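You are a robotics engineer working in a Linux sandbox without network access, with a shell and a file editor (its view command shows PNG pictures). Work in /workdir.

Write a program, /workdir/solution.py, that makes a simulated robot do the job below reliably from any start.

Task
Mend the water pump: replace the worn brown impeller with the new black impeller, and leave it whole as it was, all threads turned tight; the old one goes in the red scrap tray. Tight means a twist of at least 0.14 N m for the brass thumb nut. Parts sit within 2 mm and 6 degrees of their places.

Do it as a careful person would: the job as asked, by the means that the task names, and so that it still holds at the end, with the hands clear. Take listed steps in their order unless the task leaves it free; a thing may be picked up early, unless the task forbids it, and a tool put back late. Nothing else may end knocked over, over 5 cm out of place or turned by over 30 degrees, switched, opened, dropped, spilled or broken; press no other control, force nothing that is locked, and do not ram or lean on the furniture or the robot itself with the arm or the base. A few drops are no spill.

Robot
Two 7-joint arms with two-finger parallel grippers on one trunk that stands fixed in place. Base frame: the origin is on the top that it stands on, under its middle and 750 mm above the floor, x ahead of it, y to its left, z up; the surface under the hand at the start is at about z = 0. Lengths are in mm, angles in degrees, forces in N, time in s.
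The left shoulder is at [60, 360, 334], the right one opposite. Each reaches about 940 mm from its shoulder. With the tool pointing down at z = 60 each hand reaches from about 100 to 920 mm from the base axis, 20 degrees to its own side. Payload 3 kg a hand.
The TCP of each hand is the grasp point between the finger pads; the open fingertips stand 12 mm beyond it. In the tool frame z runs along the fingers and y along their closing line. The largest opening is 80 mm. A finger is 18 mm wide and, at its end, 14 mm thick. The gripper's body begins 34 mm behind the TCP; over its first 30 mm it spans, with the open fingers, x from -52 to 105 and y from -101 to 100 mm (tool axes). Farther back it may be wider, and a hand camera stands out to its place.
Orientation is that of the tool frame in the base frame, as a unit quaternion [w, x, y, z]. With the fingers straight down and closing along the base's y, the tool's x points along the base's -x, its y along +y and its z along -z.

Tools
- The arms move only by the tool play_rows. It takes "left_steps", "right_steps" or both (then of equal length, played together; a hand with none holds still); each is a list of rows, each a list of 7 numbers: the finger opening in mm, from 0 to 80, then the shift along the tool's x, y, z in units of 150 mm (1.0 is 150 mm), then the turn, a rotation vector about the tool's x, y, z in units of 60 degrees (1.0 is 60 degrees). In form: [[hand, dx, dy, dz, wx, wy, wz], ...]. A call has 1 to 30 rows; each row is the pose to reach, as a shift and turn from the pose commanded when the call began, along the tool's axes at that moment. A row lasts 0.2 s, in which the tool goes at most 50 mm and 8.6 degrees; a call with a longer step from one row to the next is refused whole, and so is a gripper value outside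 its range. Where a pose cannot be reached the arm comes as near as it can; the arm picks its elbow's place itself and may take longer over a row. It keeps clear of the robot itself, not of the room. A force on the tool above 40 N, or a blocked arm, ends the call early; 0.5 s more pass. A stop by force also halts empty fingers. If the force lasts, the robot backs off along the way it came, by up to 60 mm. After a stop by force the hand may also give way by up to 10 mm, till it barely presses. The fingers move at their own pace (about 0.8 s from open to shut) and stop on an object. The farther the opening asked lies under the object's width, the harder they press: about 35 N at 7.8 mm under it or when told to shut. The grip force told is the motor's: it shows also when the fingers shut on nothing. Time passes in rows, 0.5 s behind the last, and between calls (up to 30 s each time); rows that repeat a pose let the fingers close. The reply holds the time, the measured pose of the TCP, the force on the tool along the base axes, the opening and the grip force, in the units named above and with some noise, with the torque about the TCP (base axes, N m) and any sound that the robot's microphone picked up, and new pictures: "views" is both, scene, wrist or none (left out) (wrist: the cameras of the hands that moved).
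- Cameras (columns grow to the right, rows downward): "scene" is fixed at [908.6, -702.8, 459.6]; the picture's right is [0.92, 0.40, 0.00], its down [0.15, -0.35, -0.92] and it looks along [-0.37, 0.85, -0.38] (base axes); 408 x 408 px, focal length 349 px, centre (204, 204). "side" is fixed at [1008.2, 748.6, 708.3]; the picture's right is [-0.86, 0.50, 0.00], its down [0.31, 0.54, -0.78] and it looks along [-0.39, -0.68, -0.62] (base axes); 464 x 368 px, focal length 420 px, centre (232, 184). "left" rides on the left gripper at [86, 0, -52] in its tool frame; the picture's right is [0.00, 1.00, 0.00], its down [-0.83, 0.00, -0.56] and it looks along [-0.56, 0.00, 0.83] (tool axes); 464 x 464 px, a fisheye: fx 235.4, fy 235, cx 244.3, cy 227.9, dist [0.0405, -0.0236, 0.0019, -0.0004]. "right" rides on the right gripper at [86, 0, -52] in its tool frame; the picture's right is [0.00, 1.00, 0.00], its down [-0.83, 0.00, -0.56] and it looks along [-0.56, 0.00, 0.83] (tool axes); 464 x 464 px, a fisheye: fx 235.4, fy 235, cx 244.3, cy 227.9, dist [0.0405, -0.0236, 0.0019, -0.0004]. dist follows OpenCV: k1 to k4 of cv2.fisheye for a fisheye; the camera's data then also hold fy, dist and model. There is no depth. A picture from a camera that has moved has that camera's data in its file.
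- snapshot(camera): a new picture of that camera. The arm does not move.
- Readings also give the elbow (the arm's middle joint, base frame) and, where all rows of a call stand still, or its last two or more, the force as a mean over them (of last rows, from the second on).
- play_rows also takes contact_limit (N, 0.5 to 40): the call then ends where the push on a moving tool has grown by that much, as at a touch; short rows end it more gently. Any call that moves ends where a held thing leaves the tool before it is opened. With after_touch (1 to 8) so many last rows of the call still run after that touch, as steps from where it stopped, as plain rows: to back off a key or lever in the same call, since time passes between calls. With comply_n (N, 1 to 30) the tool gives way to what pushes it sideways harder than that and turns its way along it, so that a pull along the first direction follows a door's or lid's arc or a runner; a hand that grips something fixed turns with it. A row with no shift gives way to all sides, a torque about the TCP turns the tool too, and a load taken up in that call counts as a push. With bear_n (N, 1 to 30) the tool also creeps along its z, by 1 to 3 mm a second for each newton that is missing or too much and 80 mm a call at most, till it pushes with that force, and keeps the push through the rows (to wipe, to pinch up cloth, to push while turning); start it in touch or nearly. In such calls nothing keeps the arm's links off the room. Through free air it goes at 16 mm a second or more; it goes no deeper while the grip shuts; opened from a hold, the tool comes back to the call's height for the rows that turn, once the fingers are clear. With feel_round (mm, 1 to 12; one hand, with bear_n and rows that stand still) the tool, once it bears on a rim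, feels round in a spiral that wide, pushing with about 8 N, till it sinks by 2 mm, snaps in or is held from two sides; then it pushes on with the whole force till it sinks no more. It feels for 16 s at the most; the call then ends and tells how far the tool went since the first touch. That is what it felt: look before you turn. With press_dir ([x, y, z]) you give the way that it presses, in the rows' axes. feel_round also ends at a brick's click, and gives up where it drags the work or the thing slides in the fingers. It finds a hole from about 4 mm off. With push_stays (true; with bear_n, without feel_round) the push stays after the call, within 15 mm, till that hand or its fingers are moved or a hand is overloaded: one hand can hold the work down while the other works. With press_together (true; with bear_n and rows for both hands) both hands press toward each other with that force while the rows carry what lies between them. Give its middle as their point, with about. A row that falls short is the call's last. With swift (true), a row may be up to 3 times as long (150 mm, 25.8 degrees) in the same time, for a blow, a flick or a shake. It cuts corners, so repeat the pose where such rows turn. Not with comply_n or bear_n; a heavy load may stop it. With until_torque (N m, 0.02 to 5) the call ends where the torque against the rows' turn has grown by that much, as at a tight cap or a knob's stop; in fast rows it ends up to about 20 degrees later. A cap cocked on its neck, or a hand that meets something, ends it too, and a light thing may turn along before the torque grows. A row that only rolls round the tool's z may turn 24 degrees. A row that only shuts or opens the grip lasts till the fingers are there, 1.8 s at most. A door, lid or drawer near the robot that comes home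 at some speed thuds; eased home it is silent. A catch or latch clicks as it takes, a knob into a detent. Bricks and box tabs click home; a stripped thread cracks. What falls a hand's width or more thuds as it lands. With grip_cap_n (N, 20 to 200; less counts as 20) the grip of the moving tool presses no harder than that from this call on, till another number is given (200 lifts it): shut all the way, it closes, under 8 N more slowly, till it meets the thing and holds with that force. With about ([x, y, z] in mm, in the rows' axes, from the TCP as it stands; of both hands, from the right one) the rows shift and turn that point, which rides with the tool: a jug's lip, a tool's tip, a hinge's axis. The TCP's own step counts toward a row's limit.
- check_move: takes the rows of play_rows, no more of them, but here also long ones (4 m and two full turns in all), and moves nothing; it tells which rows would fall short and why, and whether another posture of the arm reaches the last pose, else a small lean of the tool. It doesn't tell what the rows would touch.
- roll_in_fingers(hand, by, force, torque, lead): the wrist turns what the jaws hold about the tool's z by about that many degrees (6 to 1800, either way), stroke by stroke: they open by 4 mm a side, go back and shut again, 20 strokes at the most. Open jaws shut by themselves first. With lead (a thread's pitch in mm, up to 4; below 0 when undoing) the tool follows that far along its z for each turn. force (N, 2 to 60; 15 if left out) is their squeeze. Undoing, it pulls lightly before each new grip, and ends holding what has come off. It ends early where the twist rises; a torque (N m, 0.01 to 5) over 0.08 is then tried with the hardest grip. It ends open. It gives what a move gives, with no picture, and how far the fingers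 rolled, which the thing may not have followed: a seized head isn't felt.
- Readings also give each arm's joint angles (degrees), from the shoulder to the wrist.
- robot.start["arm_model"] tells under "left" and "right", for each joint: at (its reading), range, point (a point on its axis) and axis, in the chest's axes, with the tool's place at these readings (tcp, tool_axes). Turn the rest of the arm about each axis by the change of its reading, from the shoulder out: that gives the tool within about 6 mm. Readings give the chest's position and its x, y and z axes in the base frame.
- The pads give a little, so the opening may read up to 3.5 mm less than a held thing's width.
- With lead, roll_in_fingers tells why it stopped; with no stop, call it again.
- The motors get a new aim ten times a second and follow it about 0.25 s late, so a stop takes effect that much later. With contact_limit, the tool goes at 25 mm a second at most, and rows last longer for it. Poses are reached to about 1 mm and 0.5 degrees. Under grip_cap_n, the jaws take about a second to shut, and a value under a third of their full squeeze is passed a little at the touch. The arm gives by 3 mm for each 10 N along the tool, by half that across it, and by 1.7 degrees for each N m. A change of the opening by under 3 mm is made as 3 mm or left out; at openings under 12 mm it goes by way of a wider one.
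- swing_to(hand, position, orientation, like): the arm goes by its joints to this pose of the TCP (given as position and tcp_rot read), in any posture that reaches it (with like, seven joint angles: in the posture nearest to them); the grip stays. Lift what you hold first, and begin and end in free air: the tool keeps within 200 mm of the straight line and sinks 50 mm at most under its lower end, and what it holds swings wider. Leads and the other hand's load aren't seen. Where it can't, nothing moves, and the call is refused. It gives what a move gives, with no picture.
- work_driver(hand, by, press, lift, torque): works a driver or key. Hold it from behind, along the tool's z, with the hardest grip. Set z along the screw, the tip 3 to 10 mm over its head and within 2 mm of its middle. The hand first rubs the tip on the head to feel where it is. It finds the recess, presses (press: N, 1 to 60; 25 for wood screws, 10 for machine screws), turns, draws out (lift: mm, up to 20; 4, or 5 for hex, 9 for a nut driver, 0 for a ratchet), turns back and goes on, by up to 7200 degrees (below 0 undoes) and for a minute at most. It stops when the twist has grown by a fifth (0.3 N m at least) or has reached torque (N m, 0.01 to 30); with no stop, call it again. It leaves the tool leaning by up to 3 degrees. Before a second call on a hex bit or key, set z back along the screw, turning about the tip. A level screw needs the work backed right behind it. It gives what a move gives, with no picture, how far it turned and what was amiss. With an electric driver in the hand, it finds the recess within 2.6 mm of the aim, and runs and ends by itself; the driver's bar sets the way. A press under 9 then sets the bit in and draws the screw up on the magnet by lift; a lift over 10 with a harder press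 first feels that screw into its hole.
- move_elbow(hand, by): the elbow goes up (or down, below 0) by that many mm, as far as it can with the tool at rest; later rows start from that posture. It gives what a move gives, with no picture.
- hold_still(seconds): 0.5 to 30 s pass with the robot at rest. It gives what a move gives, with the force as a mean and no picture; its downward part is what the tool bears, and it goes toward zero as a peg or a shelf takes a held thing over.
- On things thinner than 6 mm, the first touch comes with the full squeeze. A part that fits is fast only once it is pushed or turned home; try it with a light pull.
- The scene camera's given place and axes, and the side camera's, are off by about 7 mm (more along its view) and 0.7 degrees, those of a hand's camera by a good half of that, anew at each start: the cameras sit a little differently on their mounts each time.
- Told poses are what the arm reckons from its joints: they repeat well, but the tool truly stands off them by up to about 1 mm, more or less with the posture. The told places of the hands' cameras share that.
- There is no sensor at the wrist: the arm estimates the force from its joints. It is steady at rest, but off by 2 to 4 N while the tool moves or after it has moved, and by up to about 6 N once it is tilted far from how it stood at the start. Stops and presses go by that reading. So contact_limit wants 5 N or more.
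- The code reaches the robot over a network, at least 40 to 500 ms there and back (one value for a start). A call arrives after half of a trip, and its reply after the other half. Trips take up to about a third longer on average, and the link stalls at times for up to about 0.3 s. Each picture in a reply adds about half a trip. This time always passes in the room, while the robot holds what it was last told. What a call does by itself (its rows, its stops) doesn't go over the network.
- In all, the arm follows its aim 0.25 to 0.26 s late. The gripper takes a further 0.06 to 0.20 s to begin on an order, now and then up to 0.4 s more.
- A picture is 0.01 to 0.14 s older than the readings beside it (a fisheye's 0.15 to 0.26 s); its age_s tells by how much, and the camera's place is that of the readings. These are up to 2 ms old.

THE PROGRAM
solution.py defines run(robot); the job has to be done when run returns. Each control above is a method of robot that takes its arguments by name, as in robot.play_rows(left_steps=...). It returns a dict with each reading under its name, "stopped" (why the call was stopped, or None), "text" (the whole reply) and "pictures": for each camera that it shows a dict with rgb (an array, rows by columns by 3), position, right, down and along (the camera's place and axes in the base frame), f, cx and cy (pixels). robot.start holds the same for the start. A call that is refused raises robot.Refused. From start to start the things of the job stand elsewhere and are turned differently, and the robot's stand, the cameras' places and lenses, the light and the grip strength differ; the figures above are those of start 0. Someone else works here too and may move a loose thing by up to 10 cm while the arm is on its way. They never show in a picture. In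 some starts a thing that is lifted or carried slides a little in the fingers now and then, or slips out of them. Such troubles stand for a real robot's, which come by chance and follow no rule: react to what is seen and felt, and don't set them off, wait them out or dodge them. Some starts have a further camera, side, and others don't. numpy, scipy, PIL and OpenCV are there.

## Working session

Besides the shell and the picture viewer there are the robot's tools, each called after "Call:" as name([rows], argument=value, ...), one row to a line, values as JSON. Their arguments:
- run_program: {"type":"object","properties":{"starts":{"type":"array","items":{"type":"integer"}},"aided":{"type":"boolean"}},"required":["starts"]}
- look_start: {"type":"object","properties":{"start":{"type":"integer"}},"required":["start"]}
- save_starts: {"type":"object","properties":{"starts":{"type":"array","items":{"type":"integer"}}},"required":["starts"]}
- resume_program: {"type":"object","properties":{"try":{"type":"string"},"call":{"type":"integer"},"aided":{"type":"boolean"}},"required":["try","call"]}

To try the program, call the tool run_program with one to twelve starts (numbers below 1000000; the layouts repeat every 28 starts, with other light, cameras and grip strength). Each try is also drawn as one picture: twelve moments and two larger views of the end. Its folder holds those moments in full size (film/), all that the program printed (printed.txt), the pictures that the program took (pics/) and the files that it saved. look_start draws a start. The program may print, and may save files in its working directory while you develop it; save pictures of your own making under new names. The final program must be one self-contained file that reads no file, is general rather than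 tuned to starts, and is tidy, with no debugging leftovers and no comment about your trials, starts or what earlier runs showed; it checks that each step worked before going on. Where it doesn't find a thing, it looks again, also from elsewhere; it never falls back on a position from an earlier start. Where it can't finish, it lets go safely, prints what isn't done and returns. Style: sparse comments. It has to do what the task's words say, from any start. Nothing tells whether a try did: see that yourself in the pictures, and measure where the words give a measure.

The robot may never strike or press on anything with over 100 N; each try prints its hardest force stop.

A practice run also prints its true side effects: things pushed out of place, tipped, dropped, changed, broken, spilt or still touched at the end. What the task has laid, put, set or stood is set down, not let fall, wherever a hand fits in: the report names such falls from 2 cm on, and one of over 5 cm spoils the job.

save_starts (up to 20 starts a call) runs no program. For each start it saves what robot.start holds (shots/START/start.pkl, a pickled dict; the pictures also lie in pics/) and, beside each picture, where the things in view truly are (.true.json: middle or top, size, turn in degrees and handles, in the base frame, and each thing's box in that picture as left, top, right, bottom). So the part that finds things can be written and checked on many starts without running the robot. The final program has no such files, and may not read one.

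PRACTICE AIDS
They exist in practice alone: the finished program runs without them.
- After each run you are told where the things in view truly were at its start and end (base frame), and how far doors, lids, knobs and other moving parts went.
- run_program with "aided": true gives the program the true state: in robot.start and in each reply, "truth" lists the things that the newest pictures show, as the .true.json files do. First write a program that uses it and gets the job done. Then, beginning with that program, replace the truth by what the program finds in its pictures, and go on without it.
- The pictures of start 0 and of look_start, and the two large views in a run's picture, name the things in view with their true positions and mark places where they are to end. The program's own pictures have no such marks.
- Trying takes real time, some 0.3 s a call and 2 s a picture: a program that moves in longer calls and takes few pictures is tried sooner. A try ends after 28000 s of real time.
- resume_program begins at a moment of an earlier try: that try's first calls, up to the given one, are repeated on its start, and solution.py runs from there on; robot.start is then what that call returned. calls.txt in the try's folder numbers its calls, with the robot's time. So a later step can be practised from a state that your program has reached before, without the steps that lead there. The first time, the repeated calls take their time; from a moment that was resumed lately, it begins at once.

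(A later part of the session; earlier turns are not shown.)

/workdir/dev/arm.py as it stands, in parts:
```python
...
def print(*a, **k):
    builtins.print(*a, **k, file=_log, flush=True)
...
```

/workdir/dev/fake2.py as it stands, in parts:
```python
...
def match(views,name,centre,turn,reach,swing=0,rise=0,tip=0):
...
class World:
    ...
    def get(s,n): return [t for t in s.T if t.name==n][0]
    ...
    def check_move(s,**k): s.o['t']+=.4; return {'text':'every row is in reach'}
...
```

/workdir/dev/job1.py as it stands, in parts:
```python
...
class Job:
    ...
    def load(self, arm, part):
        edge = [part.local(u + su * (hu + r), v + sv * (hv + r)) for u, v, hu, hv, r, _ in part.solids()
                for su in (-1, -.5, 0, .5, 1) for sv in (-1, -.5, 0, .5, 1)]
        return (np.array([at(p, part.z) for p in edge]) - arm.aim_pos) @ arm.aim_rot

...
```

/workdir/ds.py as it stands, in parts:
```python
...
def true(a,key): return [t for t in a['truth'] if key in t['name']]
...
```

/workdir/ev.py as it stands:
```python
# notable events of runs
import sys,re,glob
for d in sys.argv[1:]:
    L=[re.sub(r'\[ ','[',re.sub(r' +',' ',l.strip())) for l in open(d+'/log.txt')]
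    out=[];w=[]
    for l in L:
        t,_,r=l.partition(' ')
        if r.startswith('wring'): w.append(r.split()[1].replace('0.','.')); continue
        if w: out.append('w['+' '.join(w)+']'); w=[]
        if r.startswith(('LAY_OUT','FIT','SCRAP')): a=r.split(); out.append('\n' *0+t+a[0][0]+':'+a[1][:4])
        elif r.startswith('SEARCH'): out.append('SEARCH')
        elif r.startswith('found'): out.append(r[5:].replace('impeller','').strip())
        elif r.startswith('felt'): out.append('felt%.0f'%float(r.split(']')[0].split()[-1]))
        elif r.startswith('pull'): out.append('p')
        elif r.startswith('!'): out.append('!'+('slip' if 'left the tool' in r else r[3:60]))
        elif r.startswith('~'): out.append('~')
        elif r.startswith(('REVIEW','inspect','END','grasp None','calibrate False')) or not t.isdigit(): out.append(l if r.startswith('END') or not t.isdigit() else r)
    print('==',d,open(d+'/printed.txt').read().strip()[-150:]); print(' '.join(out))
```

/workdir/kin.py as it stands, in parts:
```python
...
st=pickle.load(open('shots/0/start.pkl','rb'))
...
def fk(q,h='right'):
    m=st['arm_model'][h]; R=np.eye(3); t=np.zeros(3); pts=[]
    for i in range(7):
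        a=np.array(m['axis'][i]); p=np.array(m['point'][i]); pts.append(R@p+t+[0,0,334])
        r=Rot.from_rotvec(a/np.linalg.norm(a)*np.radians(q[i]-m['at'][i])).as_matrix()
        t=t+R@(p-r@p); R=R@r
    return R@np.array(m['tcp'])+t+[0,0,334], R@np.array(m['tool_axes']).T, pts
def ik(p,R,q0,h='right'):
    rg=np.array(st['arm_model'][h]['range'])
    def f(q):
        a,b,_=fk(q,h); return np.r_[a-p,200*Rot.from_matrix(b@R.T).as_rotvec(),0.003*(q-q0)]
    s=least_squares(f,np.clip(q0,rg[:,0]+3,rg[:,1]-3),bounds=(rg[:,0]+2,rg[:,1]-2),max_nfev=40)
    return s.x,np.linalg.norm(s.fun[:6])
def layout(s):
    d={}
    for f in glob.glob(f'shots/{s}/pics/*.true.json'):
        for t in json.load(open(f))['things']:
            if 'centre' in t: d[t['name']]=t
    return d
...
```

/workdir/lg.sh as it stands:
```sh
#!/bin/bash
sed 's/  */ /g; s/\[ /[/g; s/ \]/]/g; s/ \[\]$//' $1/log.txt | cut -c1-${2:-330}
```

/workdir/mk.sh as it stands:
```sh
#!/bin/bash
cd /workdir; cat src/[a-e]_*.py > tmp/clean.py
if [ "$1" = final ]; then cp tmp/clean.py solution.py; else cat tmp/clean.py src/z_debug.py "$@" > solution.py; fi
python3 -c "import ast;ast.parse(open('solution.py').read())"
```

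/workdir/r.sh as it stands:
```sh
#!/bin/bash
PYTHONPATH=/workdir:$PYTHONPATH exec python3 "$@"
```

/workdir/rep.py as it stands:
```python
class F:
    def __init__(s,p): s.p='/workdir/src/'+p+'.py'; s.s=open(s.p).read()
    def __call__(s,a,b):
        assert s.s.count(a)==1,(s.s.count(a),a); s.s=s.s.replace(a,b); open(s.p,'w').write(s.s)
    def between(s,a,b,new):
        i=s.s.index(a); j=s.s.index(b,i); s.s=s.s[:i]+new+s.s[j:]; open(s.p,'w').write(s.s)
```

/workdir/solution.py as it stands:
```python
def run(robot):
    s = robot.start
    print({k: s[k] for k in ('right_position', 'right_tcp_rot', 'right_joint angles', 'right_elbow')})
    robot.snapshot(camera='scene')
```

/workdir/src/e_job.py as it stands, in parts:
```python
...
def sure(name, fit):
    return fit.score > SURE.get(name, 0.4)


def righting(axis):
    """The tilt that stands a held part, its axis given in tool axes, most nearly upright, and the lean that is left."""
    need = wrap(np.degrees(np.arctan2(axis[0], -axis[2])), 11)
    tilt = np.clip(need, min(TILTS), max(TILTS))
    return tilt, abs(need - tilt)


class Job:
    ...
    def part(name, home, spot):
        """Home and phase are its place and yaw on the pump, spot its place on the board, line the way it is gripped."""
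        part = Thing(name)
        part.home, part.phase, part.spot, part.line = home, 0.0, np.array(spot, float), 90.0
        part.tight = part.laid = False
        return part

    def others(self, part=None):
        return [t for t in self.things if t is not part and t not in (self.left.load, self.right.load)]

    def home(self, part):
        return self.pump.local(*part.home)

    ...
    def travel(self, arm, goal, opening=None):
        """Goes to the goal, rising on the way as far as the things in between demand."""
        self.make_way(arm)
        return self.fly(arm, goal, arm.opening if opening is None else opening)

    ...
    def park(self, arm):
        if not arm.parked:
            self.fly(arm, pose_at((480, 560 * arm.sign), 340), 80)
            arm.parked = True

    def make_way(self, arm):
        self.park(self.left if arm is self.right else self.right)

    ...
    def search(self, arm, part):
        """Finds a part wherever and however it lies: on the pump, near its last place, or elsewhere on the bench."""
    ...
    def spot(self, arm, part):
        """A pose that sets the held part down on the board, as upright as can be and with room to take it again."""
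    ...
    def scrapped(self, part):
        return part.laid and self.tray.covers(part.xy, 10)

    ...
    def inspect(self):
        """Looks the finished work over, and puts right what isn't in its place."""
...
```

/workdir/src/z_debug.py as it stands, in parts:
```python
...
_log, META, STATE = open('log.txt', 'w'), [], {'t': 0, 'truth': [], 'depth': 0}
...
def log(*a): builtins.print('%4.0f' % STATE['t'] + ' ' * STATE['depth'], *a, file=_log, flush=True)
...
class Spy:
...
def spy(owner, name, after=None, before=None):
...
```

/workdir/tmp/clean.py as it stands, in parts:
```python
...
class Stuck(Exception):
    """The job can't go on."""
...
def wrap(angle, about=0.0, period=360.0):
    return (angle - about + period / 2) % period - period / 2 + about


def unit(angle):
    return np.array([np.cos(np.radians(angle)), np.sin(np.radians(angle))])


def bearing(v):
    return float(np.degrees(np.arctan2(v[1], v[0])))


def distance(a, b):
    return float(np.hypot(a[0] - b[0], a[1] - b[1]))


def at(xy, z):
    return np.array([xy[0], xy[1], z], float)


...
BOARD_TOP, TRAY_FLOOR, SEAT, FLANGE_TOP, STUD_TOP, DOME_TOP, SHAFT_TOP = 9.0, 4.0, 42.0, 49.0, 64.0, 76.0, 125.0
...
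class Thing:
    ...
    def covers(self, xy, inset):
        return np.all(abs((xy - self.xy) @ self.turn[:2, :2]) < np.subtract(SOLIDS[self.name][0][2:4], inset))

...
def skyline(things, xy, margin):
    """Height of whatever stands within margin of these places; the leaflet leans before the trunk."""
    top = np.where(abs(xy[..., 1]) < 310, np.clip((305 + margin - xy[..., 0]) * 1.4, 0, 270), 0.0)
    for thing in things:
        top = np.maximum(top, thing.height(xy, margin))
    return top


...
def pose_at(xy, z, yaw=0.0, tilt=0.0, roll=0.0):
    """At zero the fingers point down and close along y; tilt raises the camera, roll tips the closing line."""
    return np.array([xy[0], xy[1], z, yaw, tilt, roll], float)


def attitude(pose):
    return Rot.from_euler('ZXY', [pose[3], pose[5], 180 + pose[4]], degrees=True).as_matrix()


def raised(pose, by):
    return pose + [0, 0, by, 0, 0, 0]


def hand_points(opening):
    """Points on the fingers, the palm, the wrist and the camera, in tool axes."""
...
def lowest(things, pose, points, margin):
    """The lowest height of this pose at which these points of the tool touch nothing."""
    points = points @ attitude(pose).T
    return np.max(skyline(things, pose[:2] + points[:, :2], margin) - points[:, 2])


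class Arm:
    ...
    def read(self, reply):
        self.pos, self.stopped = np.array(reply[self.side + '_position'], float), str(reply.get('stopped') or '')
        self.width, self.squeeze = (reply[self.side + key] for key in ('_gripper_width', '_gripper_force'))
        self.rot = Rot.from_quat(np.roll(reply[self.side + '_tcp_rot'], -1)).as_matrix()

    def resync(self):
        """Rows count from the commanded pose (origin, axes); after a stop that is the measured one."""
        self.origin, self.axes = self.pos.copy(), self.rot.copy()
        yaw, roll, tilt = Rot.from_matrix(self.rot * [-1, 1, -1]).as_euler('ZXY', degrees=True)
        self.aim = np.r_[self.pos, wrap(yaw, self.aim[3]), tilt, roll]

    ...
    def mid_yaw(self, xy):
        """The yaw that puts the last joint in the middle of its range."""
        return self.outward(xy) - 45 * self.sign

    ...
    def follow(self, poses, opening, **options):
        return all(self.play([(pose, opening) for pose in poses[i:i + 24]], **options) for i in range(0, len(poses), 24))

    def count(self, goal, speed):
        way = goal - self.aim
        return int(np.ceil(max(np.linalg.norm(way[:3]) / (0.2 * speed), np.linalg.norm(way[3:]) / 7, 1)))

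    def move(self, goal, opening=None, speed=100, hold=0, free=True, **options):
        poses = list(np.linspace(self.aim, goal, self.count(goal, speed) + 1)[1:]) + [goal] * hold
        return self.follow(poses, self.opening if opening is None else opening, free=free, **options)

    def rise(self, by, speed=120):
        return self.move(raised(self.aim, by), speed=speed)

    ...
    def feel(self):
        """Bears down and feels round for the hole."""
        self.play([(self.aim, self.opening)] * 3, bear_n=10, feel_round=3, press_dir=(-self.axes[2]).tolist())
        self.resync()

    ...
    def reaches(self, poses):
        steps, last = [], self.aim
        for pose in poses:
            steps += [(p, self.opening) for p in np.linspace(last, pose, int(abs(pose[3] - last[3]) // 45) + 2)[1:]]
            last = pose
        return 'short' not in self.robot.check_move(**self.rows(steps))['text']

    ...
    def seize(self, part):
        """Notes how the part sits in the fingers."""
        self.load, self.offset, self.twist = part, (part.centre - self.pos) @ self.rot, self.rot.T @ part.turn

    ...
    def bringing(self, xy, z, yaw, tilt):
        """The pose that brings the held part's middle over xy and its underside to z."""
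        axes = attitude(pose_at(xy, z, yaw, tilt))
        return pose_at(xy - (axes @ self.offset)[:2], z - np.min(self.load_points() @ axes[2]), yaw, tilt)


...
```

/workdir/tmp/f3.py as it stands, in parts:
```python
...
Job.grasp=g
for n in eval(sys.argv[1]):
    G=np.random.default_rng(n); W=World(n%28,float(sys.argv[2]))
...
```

View /workdir/tmp/o.png

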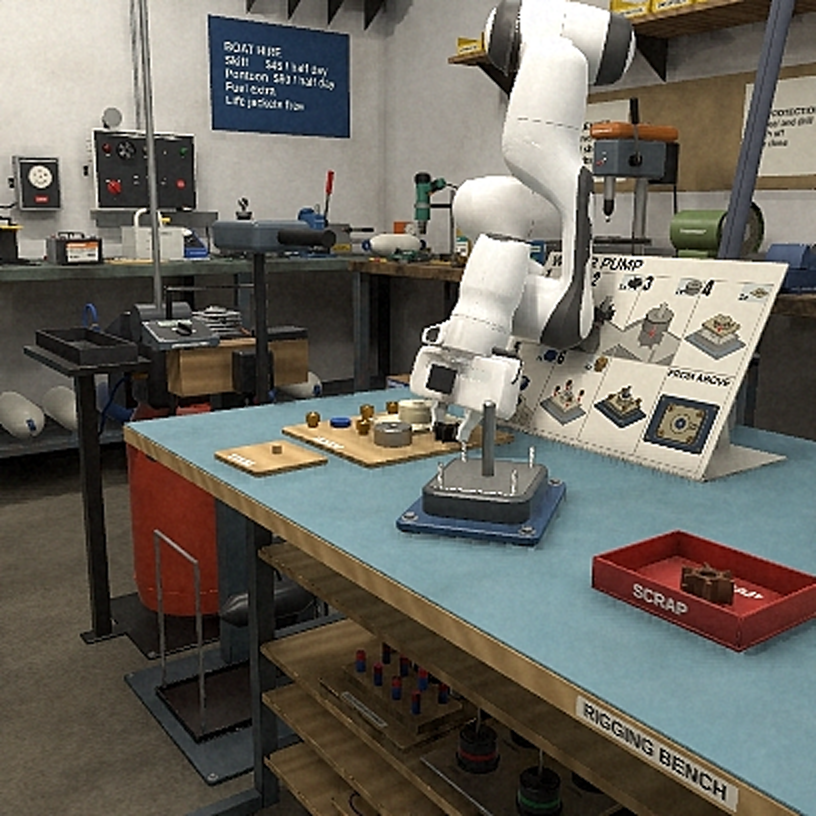

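```bash
cd /workdir; cat > tmp/v3.py <<'E'
from kin import *
np.set_printoptions(suppress=True,precision=0,linewidth=200)
p,R,pts=fk([66.2, 28.1, -20.5, 155.4, 19.7, -16.0, 29.7]); print(p,np.array(pts)[3:], (pts[5]-p)@R)
c=json.load(open('runs/023_start47/pics/378_scene.json')); c=c.get('camera',c)
def ray(u,v): return np.array(c['along'])+np.array(c['right'])*(u/2-c['cx'])/c['f']+np.array(c['down'])*(v/2-c['cy'])/c['f']
O=np.array(c['position'])
for uv,z in(((705,478),0),((785,457),0),((790,265),265)):
    r=ray(*uv); print(uv,O+r*(z-O[2])/r[2], O+r*(194-O[1])/r[1])
print(st['arm_model']['right']['range'], st['right_joint angles'], st['left_joint angles'])
E
./r.sh tmp/v3.py; grep -h -o "leaflet middle [^;]*" runs/0*/printed.txt | sort | uniq | head -3; python3 - <<'E'
import json,glob
S={}
for f in glob.glob('/workdir/runs/02*/meta.json'): pass
import pickle
for f in glob.glob('/workdir/shots/*/pics/*.true.json'):
    for t in json.load(open(f))['things']:
        if 'leaflet' in t['name'] and 'centre' in t: S[int(f.split('/')[3])%28]=(t['centre'][:2],t['yaw'])
print(S)
E
```

```text
[ 410. -121.   26.] [[ 174. -173.  576.]
 [ 268. -164.  195.]
 [ 268. -164.  195.]
 [ 376. -121.  120.]] [  76.  -44. -207.]
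(705, 478) [228. 172.   0.] [259. 194.  10.]
(785, 457) [ 52. 173.   0.] [ 87. 194.  10.]
(790, 265) [102. 185. 265.] [116. 194. 266.]
[[-164.0, 164.0], [-99.0, 99.0], [-164.0, 164.0], [6.0, 174.0], [-164.0, 164.0], [-33.0, 179.0], [-209.0, 119.0]] [32.6, -3.1, 5.3, 116.2, 0.3, 66.9, 37.8] [-10.9, -18.9, 0.6, 142.7, 0.2, 56.2, -10.4]
{3: ([165.0, -7.0], 90.0), 8: ([173.0, 3.0], 94.0), 0: ([183.0, -18.0], 88.0), 20: ([180.0, 35.0], 92.0), 18: ([205.0, 77.0], 87.0)}
```

```bash
cd /workdir; cat > dev/e16.py <<'E'

def run(robot):
    arm = Arm(robot, 'right')
    def show(tag, o): print(tag, arm.aim.round(), o['right_joint angles'], o['right_elbow'], o['t'], (o['stopped'] or '')[:80])
    show('start', robot.start); spy_ = Spy(robot); arm.robot = spy_
    arm.move(pose_at(arm.pos, arm.pos[2], arm.aim[3])); show('level', STATE['o'])
    arm.move(pose_at(arm.pos, 300, arm.aim[3])); show('up', STATE['o'])
    o = robot.swing_to(hand='right', position=[484, -28, 372], orientation=[0, 0, 1, 0], like=[32.6, -3.1, 5.3, 116.2, 0.3, 66.9, 37.8])
    arm.read(o); arm.resync(); show('swing', o)
E
./mk.sh dev/e16.py; ./lg.sh runs/022_start47 250 | grep -A3 "cup 0.6\|LAY_OUT cup" | grep grasp | head -3
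```

```text
(no output)
```

Call:
resume_program(try="022_start47", call=378)

```text
start 47: the program ran to its end; ended at 804 s after 4 calls; force stops 0; side effects: none; picture: runs/024_start47/film.png
truly, at the start (base frame, mm): water pump base middle [552.0, 125.0, 63.0], turned 36.0 degrees; black impeller middle [653.0, -137.0, 20.0], turned -156.0 degrees; cream pump housing middle [552.0, 125.0, 59.0], turned 36.0 degrees; blue slinger ring middle [552.0, 125.0, 81.0], turned 36.0 degrees; brass thumb nut middle [488.0, 128.0, 59.0], turned 36.0 degrees; brass thumb nut middle [569.0, 187.0, 59.0], turned 36.0 degrees; brass thumb nut middle [535.0, 63.0, 59.0], turned 36.0 degrees; brass thumb nut middle [616.0, 122.0, 59.0], turned 36.0 degrees; red scrap tray top [553.0, 413.0, 4.0], turned 91.0 degrees; new part board middle [655.0, -196.0, 11.0], turned 93.0 degrees; pump board middle [441.0, -208.0, 5.0], turned 90.0 degrees; red scrap tray middle [553.0, 413.0, 15.0], turned 91.0 degrees
truly, at the end (base frame, mm): water pump base middle [552.0, 125.0, 63.0], turned 36.0 degrees; steel liner cup middle [551.0, 126.0, 54.0], turned 37.0 degrees; black impeller middle [551.0, 125.0, 53.0], turned -84.0 degrees; cream pump housing middle [390.0, -224.0, 26.0], turned -180.0 degrees; blue slinger ring middle [492.0, -284.0, 14.0], turned -165.0 degrees; brass thumb nut middle [529.0, -304.0, 19.0], turned -112.0 degrees; brass thumb nut middle [381.0, -304.0, 19.0], turned 169.0 degrees; brass thumb nut middle [492.0, -220.0, 19.0], turned 120.0 degrees; brass thumb nut middle [431.0, -304.0, 19.0], turned -74.0 degrees; worn brown impeller middle [553.0, 415.0, 15.0], turned -59.0 degrees; red scrap tray top [553.0, 413.0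, 4.0], turned 91.0 degrees; used spark plug middle [426.0, 745.0, 45.0], turned 0.0 degrees; used spark plug middle [390.0, 745.0, 45.0], turned 0.0 degrees; red scrap tray middle [553.0, 413.0, 15.0], turned 91.0 degrees; spark plug block middle [426.0, 745.0, 15.0], turned 0.0 degrees; pump board middle [441.0, -208.0, 5.0], turned 91.0 degrees
start [ 548.  124.  213. -170.   43.   -1.] [85.7, 53.9, -53.9, 76.2, -161.2, -32.3, 36.5] [148.0, -81.9, 480.9] 797.7 
level [ 548.  124.  214. -170.   43.   -1.] [85.7, 53.9, -53.9, 76.1, -161.2, -32.4, 36.5] [148.0, -81.9, 480.9] 798.9 
up [ 548.  123.  216. -170.   42.   -1.] [85.2, 53.5, -53.5, 75.7, -161.1, -33.3, 35.9] [150.0, -83.0, 483.0] 799.7 
swing [484. -28. 372.   0.  -0.  -0.] [44.5, -3.2, -6.3, 116.4, -0.7, 66.8, 38.4] [111.9, -321.1, 653.9] 804.3
```

```bash
cd /workdir; cat > tmp/v4.py <<'E'
from kin import *
np.set_printoptions(suppress=True,precision=0,linewidth=200)
out=[]
for s in range(28):
    d=layout(s); P=np.array(d['water pump base']['centre'][:2]); y=d['water pump base']['yaw']
    o=np.degrees(np.arctan2(P[1]+360,P[0]-60)); rel=(y-o-10+90)%180-90+10; e=[]
    for z in (59,160):
        R=Rot.from_euler('ZY',[o+rel,225],degrees=True).as_matrix()
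        q,err=ik(np.r_[P,z],R,np.array([o,40,0,80,0,90,-rel])); e.append('%.0f/q4=%.0f'%(err,q[3]))
    out.append((round(np.hypot(P[0]-60,P[1]+360)),s,round(rel),*e))
for r in sorted(out)[::-1][:12]: print(r)
print([ (r[1],r[2]) for r in sorted(out)[::-1][12:]])
E
./r.sh tmp/v4.py
```

```text
(697, 16, 80, '0/q4=72', '0/q4=75')
(695, 6, 71, '0/q4=63', '0/q4=66')
(691, 19, -9, '38/q4=27', '38/q4=27')
(680, 17, 62, '0/q4=61', '0/q4=64')
(629, 3, -5, '0/q4=38', '0/q4=42')
(626, 0, 86, '0/q4=98', '0/q4=101')
(614, 4, -55, '0/q4=81', '0/q4=83')
(613, 12, 15, '0/q4=57', '0/q4=58')
(608, 20, 85, '0/q4=102', '0/q4=104')
(604, 13, 45, '0/q4=78', '0/q4=80')
(598, 7, 51, '0/q4=84', '0/q4=86')
(597, 24, 38, '0/q4=76', '0/q4=78')
[(25, 8), (5, 63), (23, 94), (22, 0), (10, 59), (26, 81), (18, 3), (11, 23), (27, 58), (9, 60), (14, 80), (21, 42), (15, 25), (2, -17), (8, 90), (1, 27)]
```

```bash
cd /workdir; python3 - <<'E'
from rep import F
j=F('e_job'); a=F('d_arm'); z=F('z_debug'); w=F('b_world')
w("np.where(abs(xy[..., 1]) < 310, np.clip((305 + margin - xy[..., 0]) * 1.4, 0, 270), 0.0)","np.where(abs(xy[..., 1]) < 300 + margin, np.clip((305 + margin - xy[..., 0]) * 1.8, 0, 270), 0.0)")
a('''    """The lowest height of this pose at which these points of the tool touch nothing."""
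    points = points @ attitude(pose).T
    return np.max(skyline(things, pose[:2] + points[:, :2], margin) - points[:, 2])
''','''    """The lowest height of this pose at which these points of the tool touch nothing, nor the wide wrist the leaflet."""
    points, wrist = points @ attitude(pose).T, -207 * attitude(pose)[:, 2]
    return max(np.max(skyline(things, pose[:2] + points[:, :2], margin) - points[:, 2]),
               skyline([], pose[:2] + wrist[:2], 195) - wrist[2])
''')
a('''        self.pos, self.stopped = np.array(reply[self.side + '_position'], float), str(reply.get('stopped') or '')
''','''        self.pos = np.array(reply[self.side + '_position'], float)
        self.stopped, self.report = str(reply.get('stopped') or ''), reply.get('text', '')
''')
a("'out of reach' not in reply['text']","'out of reach' not in self.report")
a("'left the tool' in reply['text']","'left the tool' in self.report")
a('''    def ease(self''','''    def unwind(self):
        """Takes a cramped arm by its joints back to the pose and posture of the start."""
        self.rise(max(0, 280 - self.aim[2]))
        position, turn, joints = (list(self.robot.start[self.side + key]) for key in ('_position', '_tcp_rot', '_joint angles'))
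        try:
            self.read(self.robot.swing_to(hand=self.side, position=position, orientation=turn, like=joints))
        except self.robot.Refused:
            return
        self.aim = np.zeros(6)
        self.resync()

    def ease(self''')
a('''    def load_points(self):''','''    def squash(self):
        """How the grip deforms a rubber part."""
        closing = self.rot[:, 1]
        return np.eye(3) - max(0, 1 - self.width / (2 * self.load.kind.radius - 1)) * np.outer(closing, closing)

    def load_points(self):''')
j.between('    def travel(','    def park(','''    def travel(self, arm, goal, opening=None):
        self.make_way(arm)
        self.go(arm, goal, arm.opening if opening is None else opening)

    def go(self, arm, goal, opening):
        if not self.fly(arm, goal, opening) and 'at its end' in arm.report:
            arm.unwind()
            self.fly(arm, goal, opening)

    def fly(self, arm, goal, opening):
        """Goes to the goal, rising on the way as far as the things in between demand."""
        speed, clearance = (125, 18) if arm.load else (170, 12)
        path = np.linspace(arm.aim, goal, 2 * arm.count(goal, speed) + 1)
        points = np.vstack([hand_points(max(opening, arm.width)), arm.load_points()])
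        need = maximum_filter1d([lowest(self.others(), pose, points, 14) + clearance for pose in path], 5)
        index = np.arange(len(path))
        path[:, 2] = np.max(np.maximum(need, path[:, 2]) - 17 * abs(index[:, None] - index), axis=1)
        if path[0, 2] > arm.aim[2] + 1 and not arm.move(path[0], speed=125):
            return False
        return arm.follow(path[2::2], opening, free=True)

''')
j("self.fly(arm, pose_at((480, 560 * arm.sign), 340), 80)","self.go(arm, pose_at((480, 560 * arm.sign), 340), 80)")
j("if np.linalg.norm(arm.pos - pose[:3]) > 9:","if np.linalg.norm(arm.pos - pose[:3]) > 15:")
j('''            if not nut:
                fit = match([view], part.name, part.centre, part.turn, 4, 8 * bool(part.kind.period), 4)
                if sure(part.name, fit):
                    part.centre, part.turn = at(fit.centre, part.centre[2]), fit.turn
                    arm.seize(part)
''','''            if not nut:
                self.check_hold(arm, view, part)
''')
j("if self.thread(arm, arm.bringing(self.home(part), rest, yaw, tilt)):","if self.thread(arm, arm.bringing(self.home(part), rest, yaw, tilt), 6.5 if nut else 14):")
j.between('''    @staticmethod
    def thread(''','    def inspect(','''    def check_hold(self, arm, view, part):
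        """Sees how the part really sits in the fingers."""
        housing = part is self.housing
        fit = match([view], part.name, part.centre, arm.squash() @ part.turn, 4, 8 * housing, 6)
        sunk = part.centre[2] - fit.centre[2]
        if sure(part.name, fit) and distance(fit.centre, part.xy) < 6:
            part.centre = at(fit.centre, part.centre[2] - (sunk if 4.5 < sunk < 14 else 0))
            part.turn = fit.turn if housing else part.turn
            arm.seize(part)

    @staticmethod
    def thread(arm, goal, slack):
        """Lowers the held part to the goal, feeling for the hole where it catches; it may have slid by slack in the fingers."""
        for attempt in range(5):
            before = arm.pos[2]
            arm.ease(raised(arm.aim, goal[2] - 2 - arm.aim[2]), 10)
            if arm.pos[2] > goal[2] + 2.5:
                arm.feel()
            if arm.pos[2] < goal[2] + (6.5 if arm.pos[2] < before - 1 else slack):
                return True
        return False

''')
z("spy(Job, 'wring'","spy(Arm, 'unwind', before=lambda *a: log('UNWIND'))\nspy(Job, 'wring'")
z("    def check_move(s","    def swing_to(s, **k): return s.r.swing_to(**k)\n    def check_move(s")
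E
sed -i "s/'REVIEW','inspect'/'REVIEW','UNWIND','inspect'/" ev.py
python3 - <<'E'
import pickle,glob
print({(tuple(round(v,-1) for v in s['right_position']),tuple(s['right_tcp_rot']),tuple(round(v,-1) for v in s['left_position'])) for s in (pickle.load(open(f,'rb')) for f in glob.glob('/workdir/shots/*/start.pkl')[:6])})
s=pickle.load(open('/workdir/shots/0/start.pkl','rb')); print(type(s['right_position']),type(s['right_joint angles']),type(s['right_position'][0]),s.get('stopped'),type(s.get('text')))
E
./mk.sh; (python3 dev/fake2.py "range(0,14)" 0.004 > tmp/fa.txt 2>&1 & python3 dev/fake2.py "range(14,28)" 0.004 > tmp/fb.txt 2>&1; wait); cat tmp/fa.txt tmp/fb.txt | grep -v "OK .*\[\]" | cut -c1-150 | grep "BAD\|HIT\|RAM\|FALL\|rror\|not"; cat tmp/f[ab].txt | grep -c OK
```

```text
{((510.0, -120.0, 340.0), (0.0, 0.0, 1.0, 0.0), (520.0, 310.0, 360.0)), ((500.0, -160.0, 340.0), (0.0, 0.0, 1.0, 0.0), (540.0, 230.0, 410.0)), ((570.0, -290.0, 310.0), (0.0, -0.001, 1.0, 0.0), (510.0, 240.0, 390.0)), ((540.0, -240.0, 400.0), (0.001, -0.001, 1.0, 0.0), (520.0, 250.0, 330.0)), ((490.0, -210.0, 380.0), (0.0, 0.0, 1.0, -0.001), (510.0, 260.0, 310.0)), ((570.0, -180.0, 350.0), (0.0, -0.001, 1.0, 0.0), (570.0, 400.0, 370.0))}
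<class 'list'> <class 'list'> <class 'float'> None <class 'str'>
0 OK  t 1153 pics 87 ['HIT 3 [438.4 138.6 120.5]', 'drop ring 0', 'HIT 5 [438.4 138.1 118.3]', 'moved nut', 'back nut', 'drop nut 0']
1 OK  t 1088 pics 80 ['moved nut', 'back housing', 'FALL new impeller 47', 'back cup']
The pump is not mended: no room for the worn impeller
3 BAD t 633 pics 53 ['drop nut 180', 'FALL nut 70', 'drop nut 180', 'FALL nut 69', 'FALL nut 70', 'drop housing 0']
4 OK  t 1113 pics 87 ['drop ring 0', 'moved cup', 'back worn impeller', 'drop worn impeller 90', 'HIT 22 [541.8 286.7  42.5]']
The pump is not mended: could not fit the new impeller
7 BAD t 713 pics 62 ['moved housing', 'FALL worn impeller 61', 'drop new impeller 180', 'HIT 13 [ 444.9 -162.4   29.5]']
8 OK  t 1123 pics 83 ['moved nut', 'HIT 3 [438.7 -25.7 120.5]', 'drop housing 0', 'HIT 18 [438.9 -25.5 106.1]', 'FALL worn impeller 46', 'HIT 65 [438.
The pump is not mended: could not fit the new impeller
12 BAD t 743 pics 69 ['drop nut 180', 'moved nut', 'back housing']
13 OK  t 1250 pics 100 ['back nut', 'drop nut 90', 'FALL nut 70', 'back worn impeller', 'moved new impeller', 'back cup', 'drop nut 0', 'drop nut 90',
The pump is not mended: no room for the worn impeller
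14 BAD t 578 pics 50 ['moved nut', 'drop nut 90', 'HIT 3 [462.1   6.6  59. ]', 'drop cup 90', 'HIT 7 [ 503.  -232.2   70.9]']
15 OK  t 1229 pics 99 ['moved cup', 'drop cup 180', 'drop cup 90', 'FALL cup 11', 'back housing', 'drop nut 90']
16 OK  t 1241 pics 98 ['drop worn impeller 0', 'HIT 4 [541.4 382.5  33.5]', 'moved new impeller', 'drop new impeller 90', 'HIT 6 [ 411.5 -105.    59.1
17 OK  t 1117 pics 83 ['drop nut 0', 'drop housing 20', 'HIT 37 [ 397.3 -215.3   52.5]', 'drop worn impeller 180']
24 OK  t 1318 pics 110 ['moved housing', 'back cup', 'FALL new impeller 52', 'drop new impeller 180', 'drop new impeller 90', 'HIT 21 [ 442.9 -168.6  
24
```

```bash
cd /workdir; python3 - <<'E'
from rep import F
j=F('e_job'); a=F('d_arm')
j("pose[2] = max(pose[2], lowest([self.board], pose, hand, 3) + 0.5)","pose[2] = max(pose[2], BOARD_TOP + 0.5 - np.min(hand @ attitude(pose)[2]))")
a('''        closing = self.rot[:, 1]
        return np.eye(3) - max(0, 1 - self.width / (2 * self.load.kind.radius - 1)) * np.outer(closing, closing)
''','''        kind, closing = self.load.kind, self.rot[:, 1]
        return np.eye(3) - (1 - self.width / (2 * kind.radius - 1) if kind.grip else 0) * np.outer(closing, closing)
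''')
E
cat > fk.sh <<'E'
#!/bin/bash
cd /workdir; ./mk.sh; o=${1:-0}
(python3 dev/fake2.py "range($o,$o+14)" 0.004 > tmp/fa.txt 2>&1 & python3 dev/fake2.py "range($o+14,$o+28)" 0.004 > tmp/fb.txt 2>&1; wait)
cat tmp/f[ab].txt | grep "BAD\|HIT\|RAM\|FALL\|rror\|not" | sed "s/'//g; s/  */ /g; s/ impeller//g" | cut -c1-190; cat tmp/f[ab].txt | grep -c OK
E
chmod +x fk.sh; ./fk.sh
```

```text
0 OK t 1153 pics 87 [HIT 3 [438.4 138.6 120.5], drop ring 0, HIT 5 [438.4 138.1 118.3], moved nut, back nut, drop nut 0]
4 OK t 1113 pics 87 [drop ring 0, moved cup, back worn, drop worn 90, HIT 22 [541.8 286.7 42.5]]
The pump is not mended: no room for the worn
7 BAD t 493 pics 38 [moved housing]
The pump is not mended: no room for the worn
8 BAD t 537 pics 44 [moved nut, HIT 3 [438.7 -25.7 120.5], drop housing 0, HIT 18 [438.9 -25.5 106.1]]
The pump is not mended: could not fit the new
12 BAD t 743 pics 69 [drop nut 180, moved nut, back housing]
The pump is not mended: no room for the worn
14 BAD t 578 pics 50 [moved nut, drop nut 90, HIT 3 [462.1 6.6 59. ], drop cup 90, HIT 7 [ 503. -232.2 70.9]]
16 OK t 1241 pics 98 [drop worn 0, HIT 4 [541.4 382.5 33.5], moved new, drop new 90, HIT 6 [ 411.5 -105. 59.1], drop nut 90]
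17 OK t 1117 pics 83 [drop nut 0, drop housing 20, HIT 37 [ 397.3 -215.3 52.5], drop worn 180]
24
```

```bash
cd /workdir; sed 's/^for n in eval/_g=Job.withdraw\ndef g(s):\n    print([(t.name,*(t.xy-s.board.xy).round(),round(t.yaw)) for t in s.things if t.kind],s.board.xy); _g(s)\nJob.withdraw=g\nfor n in eval/' dev/fake2.py > tmp/f3.py; python3 tmp/f3.py "[7,8,12,14]" 0.004 | sed 's/np.float64//g; s/\.0//g; s/[()]//g' | cut -c1-300 | grep -v "^The\|BAD"
```

```text
['ring', 60, -37, 0, 'cup', 45, 38, 0, 'worn impeller', 3, 346, 71, 'nut', 90, -94, -121, 'nut', 40, -95, 87, 'nut', -10, -95, 59, 'nut', -60, -95, -93, 'new impeller', 232, -32, -75, 'housing', -75, 38, -70] [ 444.9 -250.4]
['ring', 61, -46, 0, 'cup', 45, 30, 0, 'worn impeller', -5, 273, 101, 'nut', 90, -95, 165, 'nut', -9, -95, 59, 'nut', -60, -95, -93, 'new impeller', 153, 58, 62, 'nut', 41, -96, 145, 'housing', -75, 20, -89] [ 445.1 -300.5]
['ring', 60, -37, 0, 'cup', 53, 38, 0, 'worn impeller', 91, 640, 150, 'nut', 90, -95, -121, 'nut', 40, -94, 87, 'nut', -61, -95, -93, 'new impeller', -73, 88, 90, 'nut', -24, 75, -70, 'housing', -50, -15, 0] [ 444.9 -200.1]
['ring', 60, -45, 0, 'housing', -42, 33, 0, 'worn impeller', 18, 305, 92, 'nut', 90, -96, 59, 'nut', -10, -95, 59, 'new impeller', 261, 7, -122, 'nut', -11, -14, 83, 'nut', -52, -93, 105, 'cup', 61, 38, 85] [ 445.1 -300.1]
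```

```bash
cd /workdir; python3 - <<'E'
from rep import F
j=F('e_job')
j.between('    def spot(','    def put(','''    def spot(self, arm, part):
        """A pose that sets the held part down as upright as can be, with room to take it again, and the floor there."""
        tilt = righting(arm.twist[:, 2])[0]
        line = attitude(pose_at((0, 0), 0, 0, tilt)) @ arm.twist[:, :2] @ unit(part.line)
        wish = 90 - bearing(line) if part is self.housing else 0
        things, hand = self.others(), hand_points(part.kind.opening)
        shifts = box(range(-160, 161, 8), range(-200, 201, 8), [0])[:, :2]
        places = self.board.xy + part.spot + shifts
        floors = np.array([BOARD_TOP * self.board.covers(xy, 0) for xy in places])
        order = np.argsort(np.hypot(*shifts.T) + 100 * (floors == 0))
        for yaw in wrap(wish + np.array([0, 60, -60, 120, 180]), arm.mid_yaw(self.board.xy)):
            for xy, floor in zip(places[order], floors[order]):
                pose = raised(arm.bringing(xy, floor, yaw, tilt), -1)
                rim = np.vstack([pose[:2] + (arm.load_points() @ attitude(pose).T)[:, :2], xy])
                if floor and not self.board.covers(rim, 0) or skyline(things, rim, 10).max() > floor:
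                    continue
                pose[2] = max(pose[2], floor + 0.5 - np.min(hand @ attitude(pose)[2]))
                again = pose_at(xy, floor + part.kind.hold + 1, yaw - wish, SLANT * (part.name != 'nut'))
                if all(lowest(things, p, hand, 4) < p[2] for p in (pose, again)):
                    if arm.reaches([raised(pose, 100), pose]):
                        return pose, floor
                    break
        raise Stuck('no room for the ' + part.name)

''')
j('''            pose = self.spot(arm, part)
            if self.put(arm, part, pose, BOARD_TOP):''','''            pose, floor = self.spot(arm, part)
            if self.put(arm, part, pose, floor):''')
j('''    def on_board(self, part):
        return not part.mounted and part.lean < 3 and abs(part.z - BOARD_TOP) < 2 and self.board.covers(part.xy, part.kind.radius)
''','''    def laid_out(self, part):
        on_board = abs(part.z - BOARD_TOP) < 2 and self.board.covers(part.xy, part.kind.radius)
        return not part.mounted and part.lean < 3 and (part.laid or on_board)
''')
j('''            if part.kind and self.on_board(part) and not sure(part.name, match(views, part.name, part.centre, part.turn, 3)):
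                self.search(arm, part)''','''            if part.kind and self.laid_out(part) and not self.scrapped(part):
                if not sure(part.name, match(views, part.name, part.centre, part.turn, 3)):
                    self.search(arm, part)''')
j.s=j.s.replace('self.on_board','self.laid_out'); j('Moves a part, from wherever it is, to the board.','Moves a part, from wherever it is, to the board or beside it.')
E
python3 - <<'E'
import numpy as np
exec(''.join(open(f'/workdir/src/{n}.py').read() for n in ('a_base','b_world','c_see','d_arm')))
for n,k in KINDS.items(): print(n, k.hold, -np.min(hand_points(k.opening)@attitude(pose_at((0,0),0,0,45))[2]).round(1),end='; ')
E
./fk.sh
```

```text
nut 20 14.8; ring 16.5 14.8; housing 31 14.8; cup 17 14.8; worn impeller 17 14.8; new impeller 17 14.8; 0 OK t 1127 pics 82 [HIT 3 [438.4 138.6 120.5], drop ring 0, HIT 5 [438.5 138.3 118.3], back nut, drop nut 0]
3 OK t 1397 pics 120 [drop nut 180, back ring, back worn, drop worn 180, moved new, drop new 0, drop cup 90, HIT 15 [ 486.7 -110.9 62.8], drop housing 0]
4 OK t 1113 pics 87 [drop ring 0, moved cup, back worn, drop worn 90, HIT 22 [541.8 286.7 42.5]]
8 OK t 1132 pics 82 [moved nut, HIT 3 [438.7 -25.7 120.5], drop housing 0, HIT 18 [438.9 -25.5 106.1]]
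The pump is not mended: could not scrap the worn
14 BAD t 836 pics 73 [moved nut, drop nut 90, HIT 3 [462.1 6.6 59. ], drop cup 90, HIT 7 [ 503. -232.2 70.9], drop worn 0, HIT 12 [ 359.1 -124.1 25. ]]
15 OK t 1144 pics 88 [drop cup 90, moved cup, drop ring 90, FALL ring 9]
16 OK t 1213 pics 97 [drop worn 0, HIT 9 [541.5 382.4 29. ], drop new 90, drop new 180, moved new]
17 OK t 1188 pics 94 [drop nut 0, drop housing 20, HIT 37 [ 397.3 -215.3 52.5], drop worn 0, moved new]
27
```

```bash
cd /workdir; sed 's/^for n in eval/_g=Job.grasp\ndef g(s,arm,part,tilts,wish=None):\n    r=_g(s,arm,part,tilts,wish)\n    if part is s.worn: print(arm.side,part.centre,round(part.lean),r)\n    return r\nJob.grasp=g\nfor n in eval/' dev/fake2.py > tmp/f3.py; python3 tmp/f3.py "[14]" 0.004 | cut -c1-120 | head -14
```

```text
right [463.1   4.9  53. ] 0 [462.1   6.6  59.  122.   45.    0. ]
right [463.1   4.6  53. ] 0 [462.    6.3  59.  122.   45.    0. ]
right [369.6 -86.2  10.8] 0 [369.6 -86.2  16.8 -22.6  15.    0. ]
right [370.6 -86.5  10.8] 0 [370.6 -86.5  16.8 -22.6  15.    0. ]
left [ 355.9 -123.8   11. ] 0 None
right [ 355.9 -123.8   11. ] 0 [ 355.9 -123.8   17.     0.    15.     0. ]
right [ 356.3 -123.8   11. ] 0 [ 356.3 -123.8   17.     0.    15.     0. ]
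left [ 357.9 -124.4   11. ] 0 None
right [ 357.9 -124.4   11. ] 0 [ 357.9 -124.4   17.     0.    15.     0. ]
right [ 357.1 -124.5   11. ] 0 [ 357.1 -124.5   17.     0.    15.     0. ]
left [ 357.  -123.4   11. ] 0 None
right [ 357.  -123.4   11. ] 0 [ 357.  -123.4   17.     0.    15.     0. ]
right [ 357.1 -123.9   11. ] 0 [ 357.1 -123.9   17.     0.    15.     0. ]
left [ 357.1 -124.3   11. ] 0 None
```

```bash
cd /workdir; python3 - <<'E'
from rep import F
j=F('e_job')
j('''        shifts = box(range(-160, 161, 8), range(-200, 201, 8), [0])[:, :2]
        places = self.board.xy + part.spot + shifts
''','''        places = self.board.xy + box(range(-60, 161, 5), range(-195, 200, 5), [0])[:, :2]
''')
j("order = np.argsort(np.hypot(*shifts.T) + 100 * (floors == 0))","order = np.argsort(np.linalg.norm(places - self.board.xy - part.spot, axis=1) + 100 * (floors == 0))")
E
./fk.sh 14 | grep -v " OK t"
```

```text
The pump is not mended: could not take off the cup
28 BAD t 693 pics 76 [drop nut 90, HIT 3 [439.1 138.4 120.5], drop cup 90]
27
```

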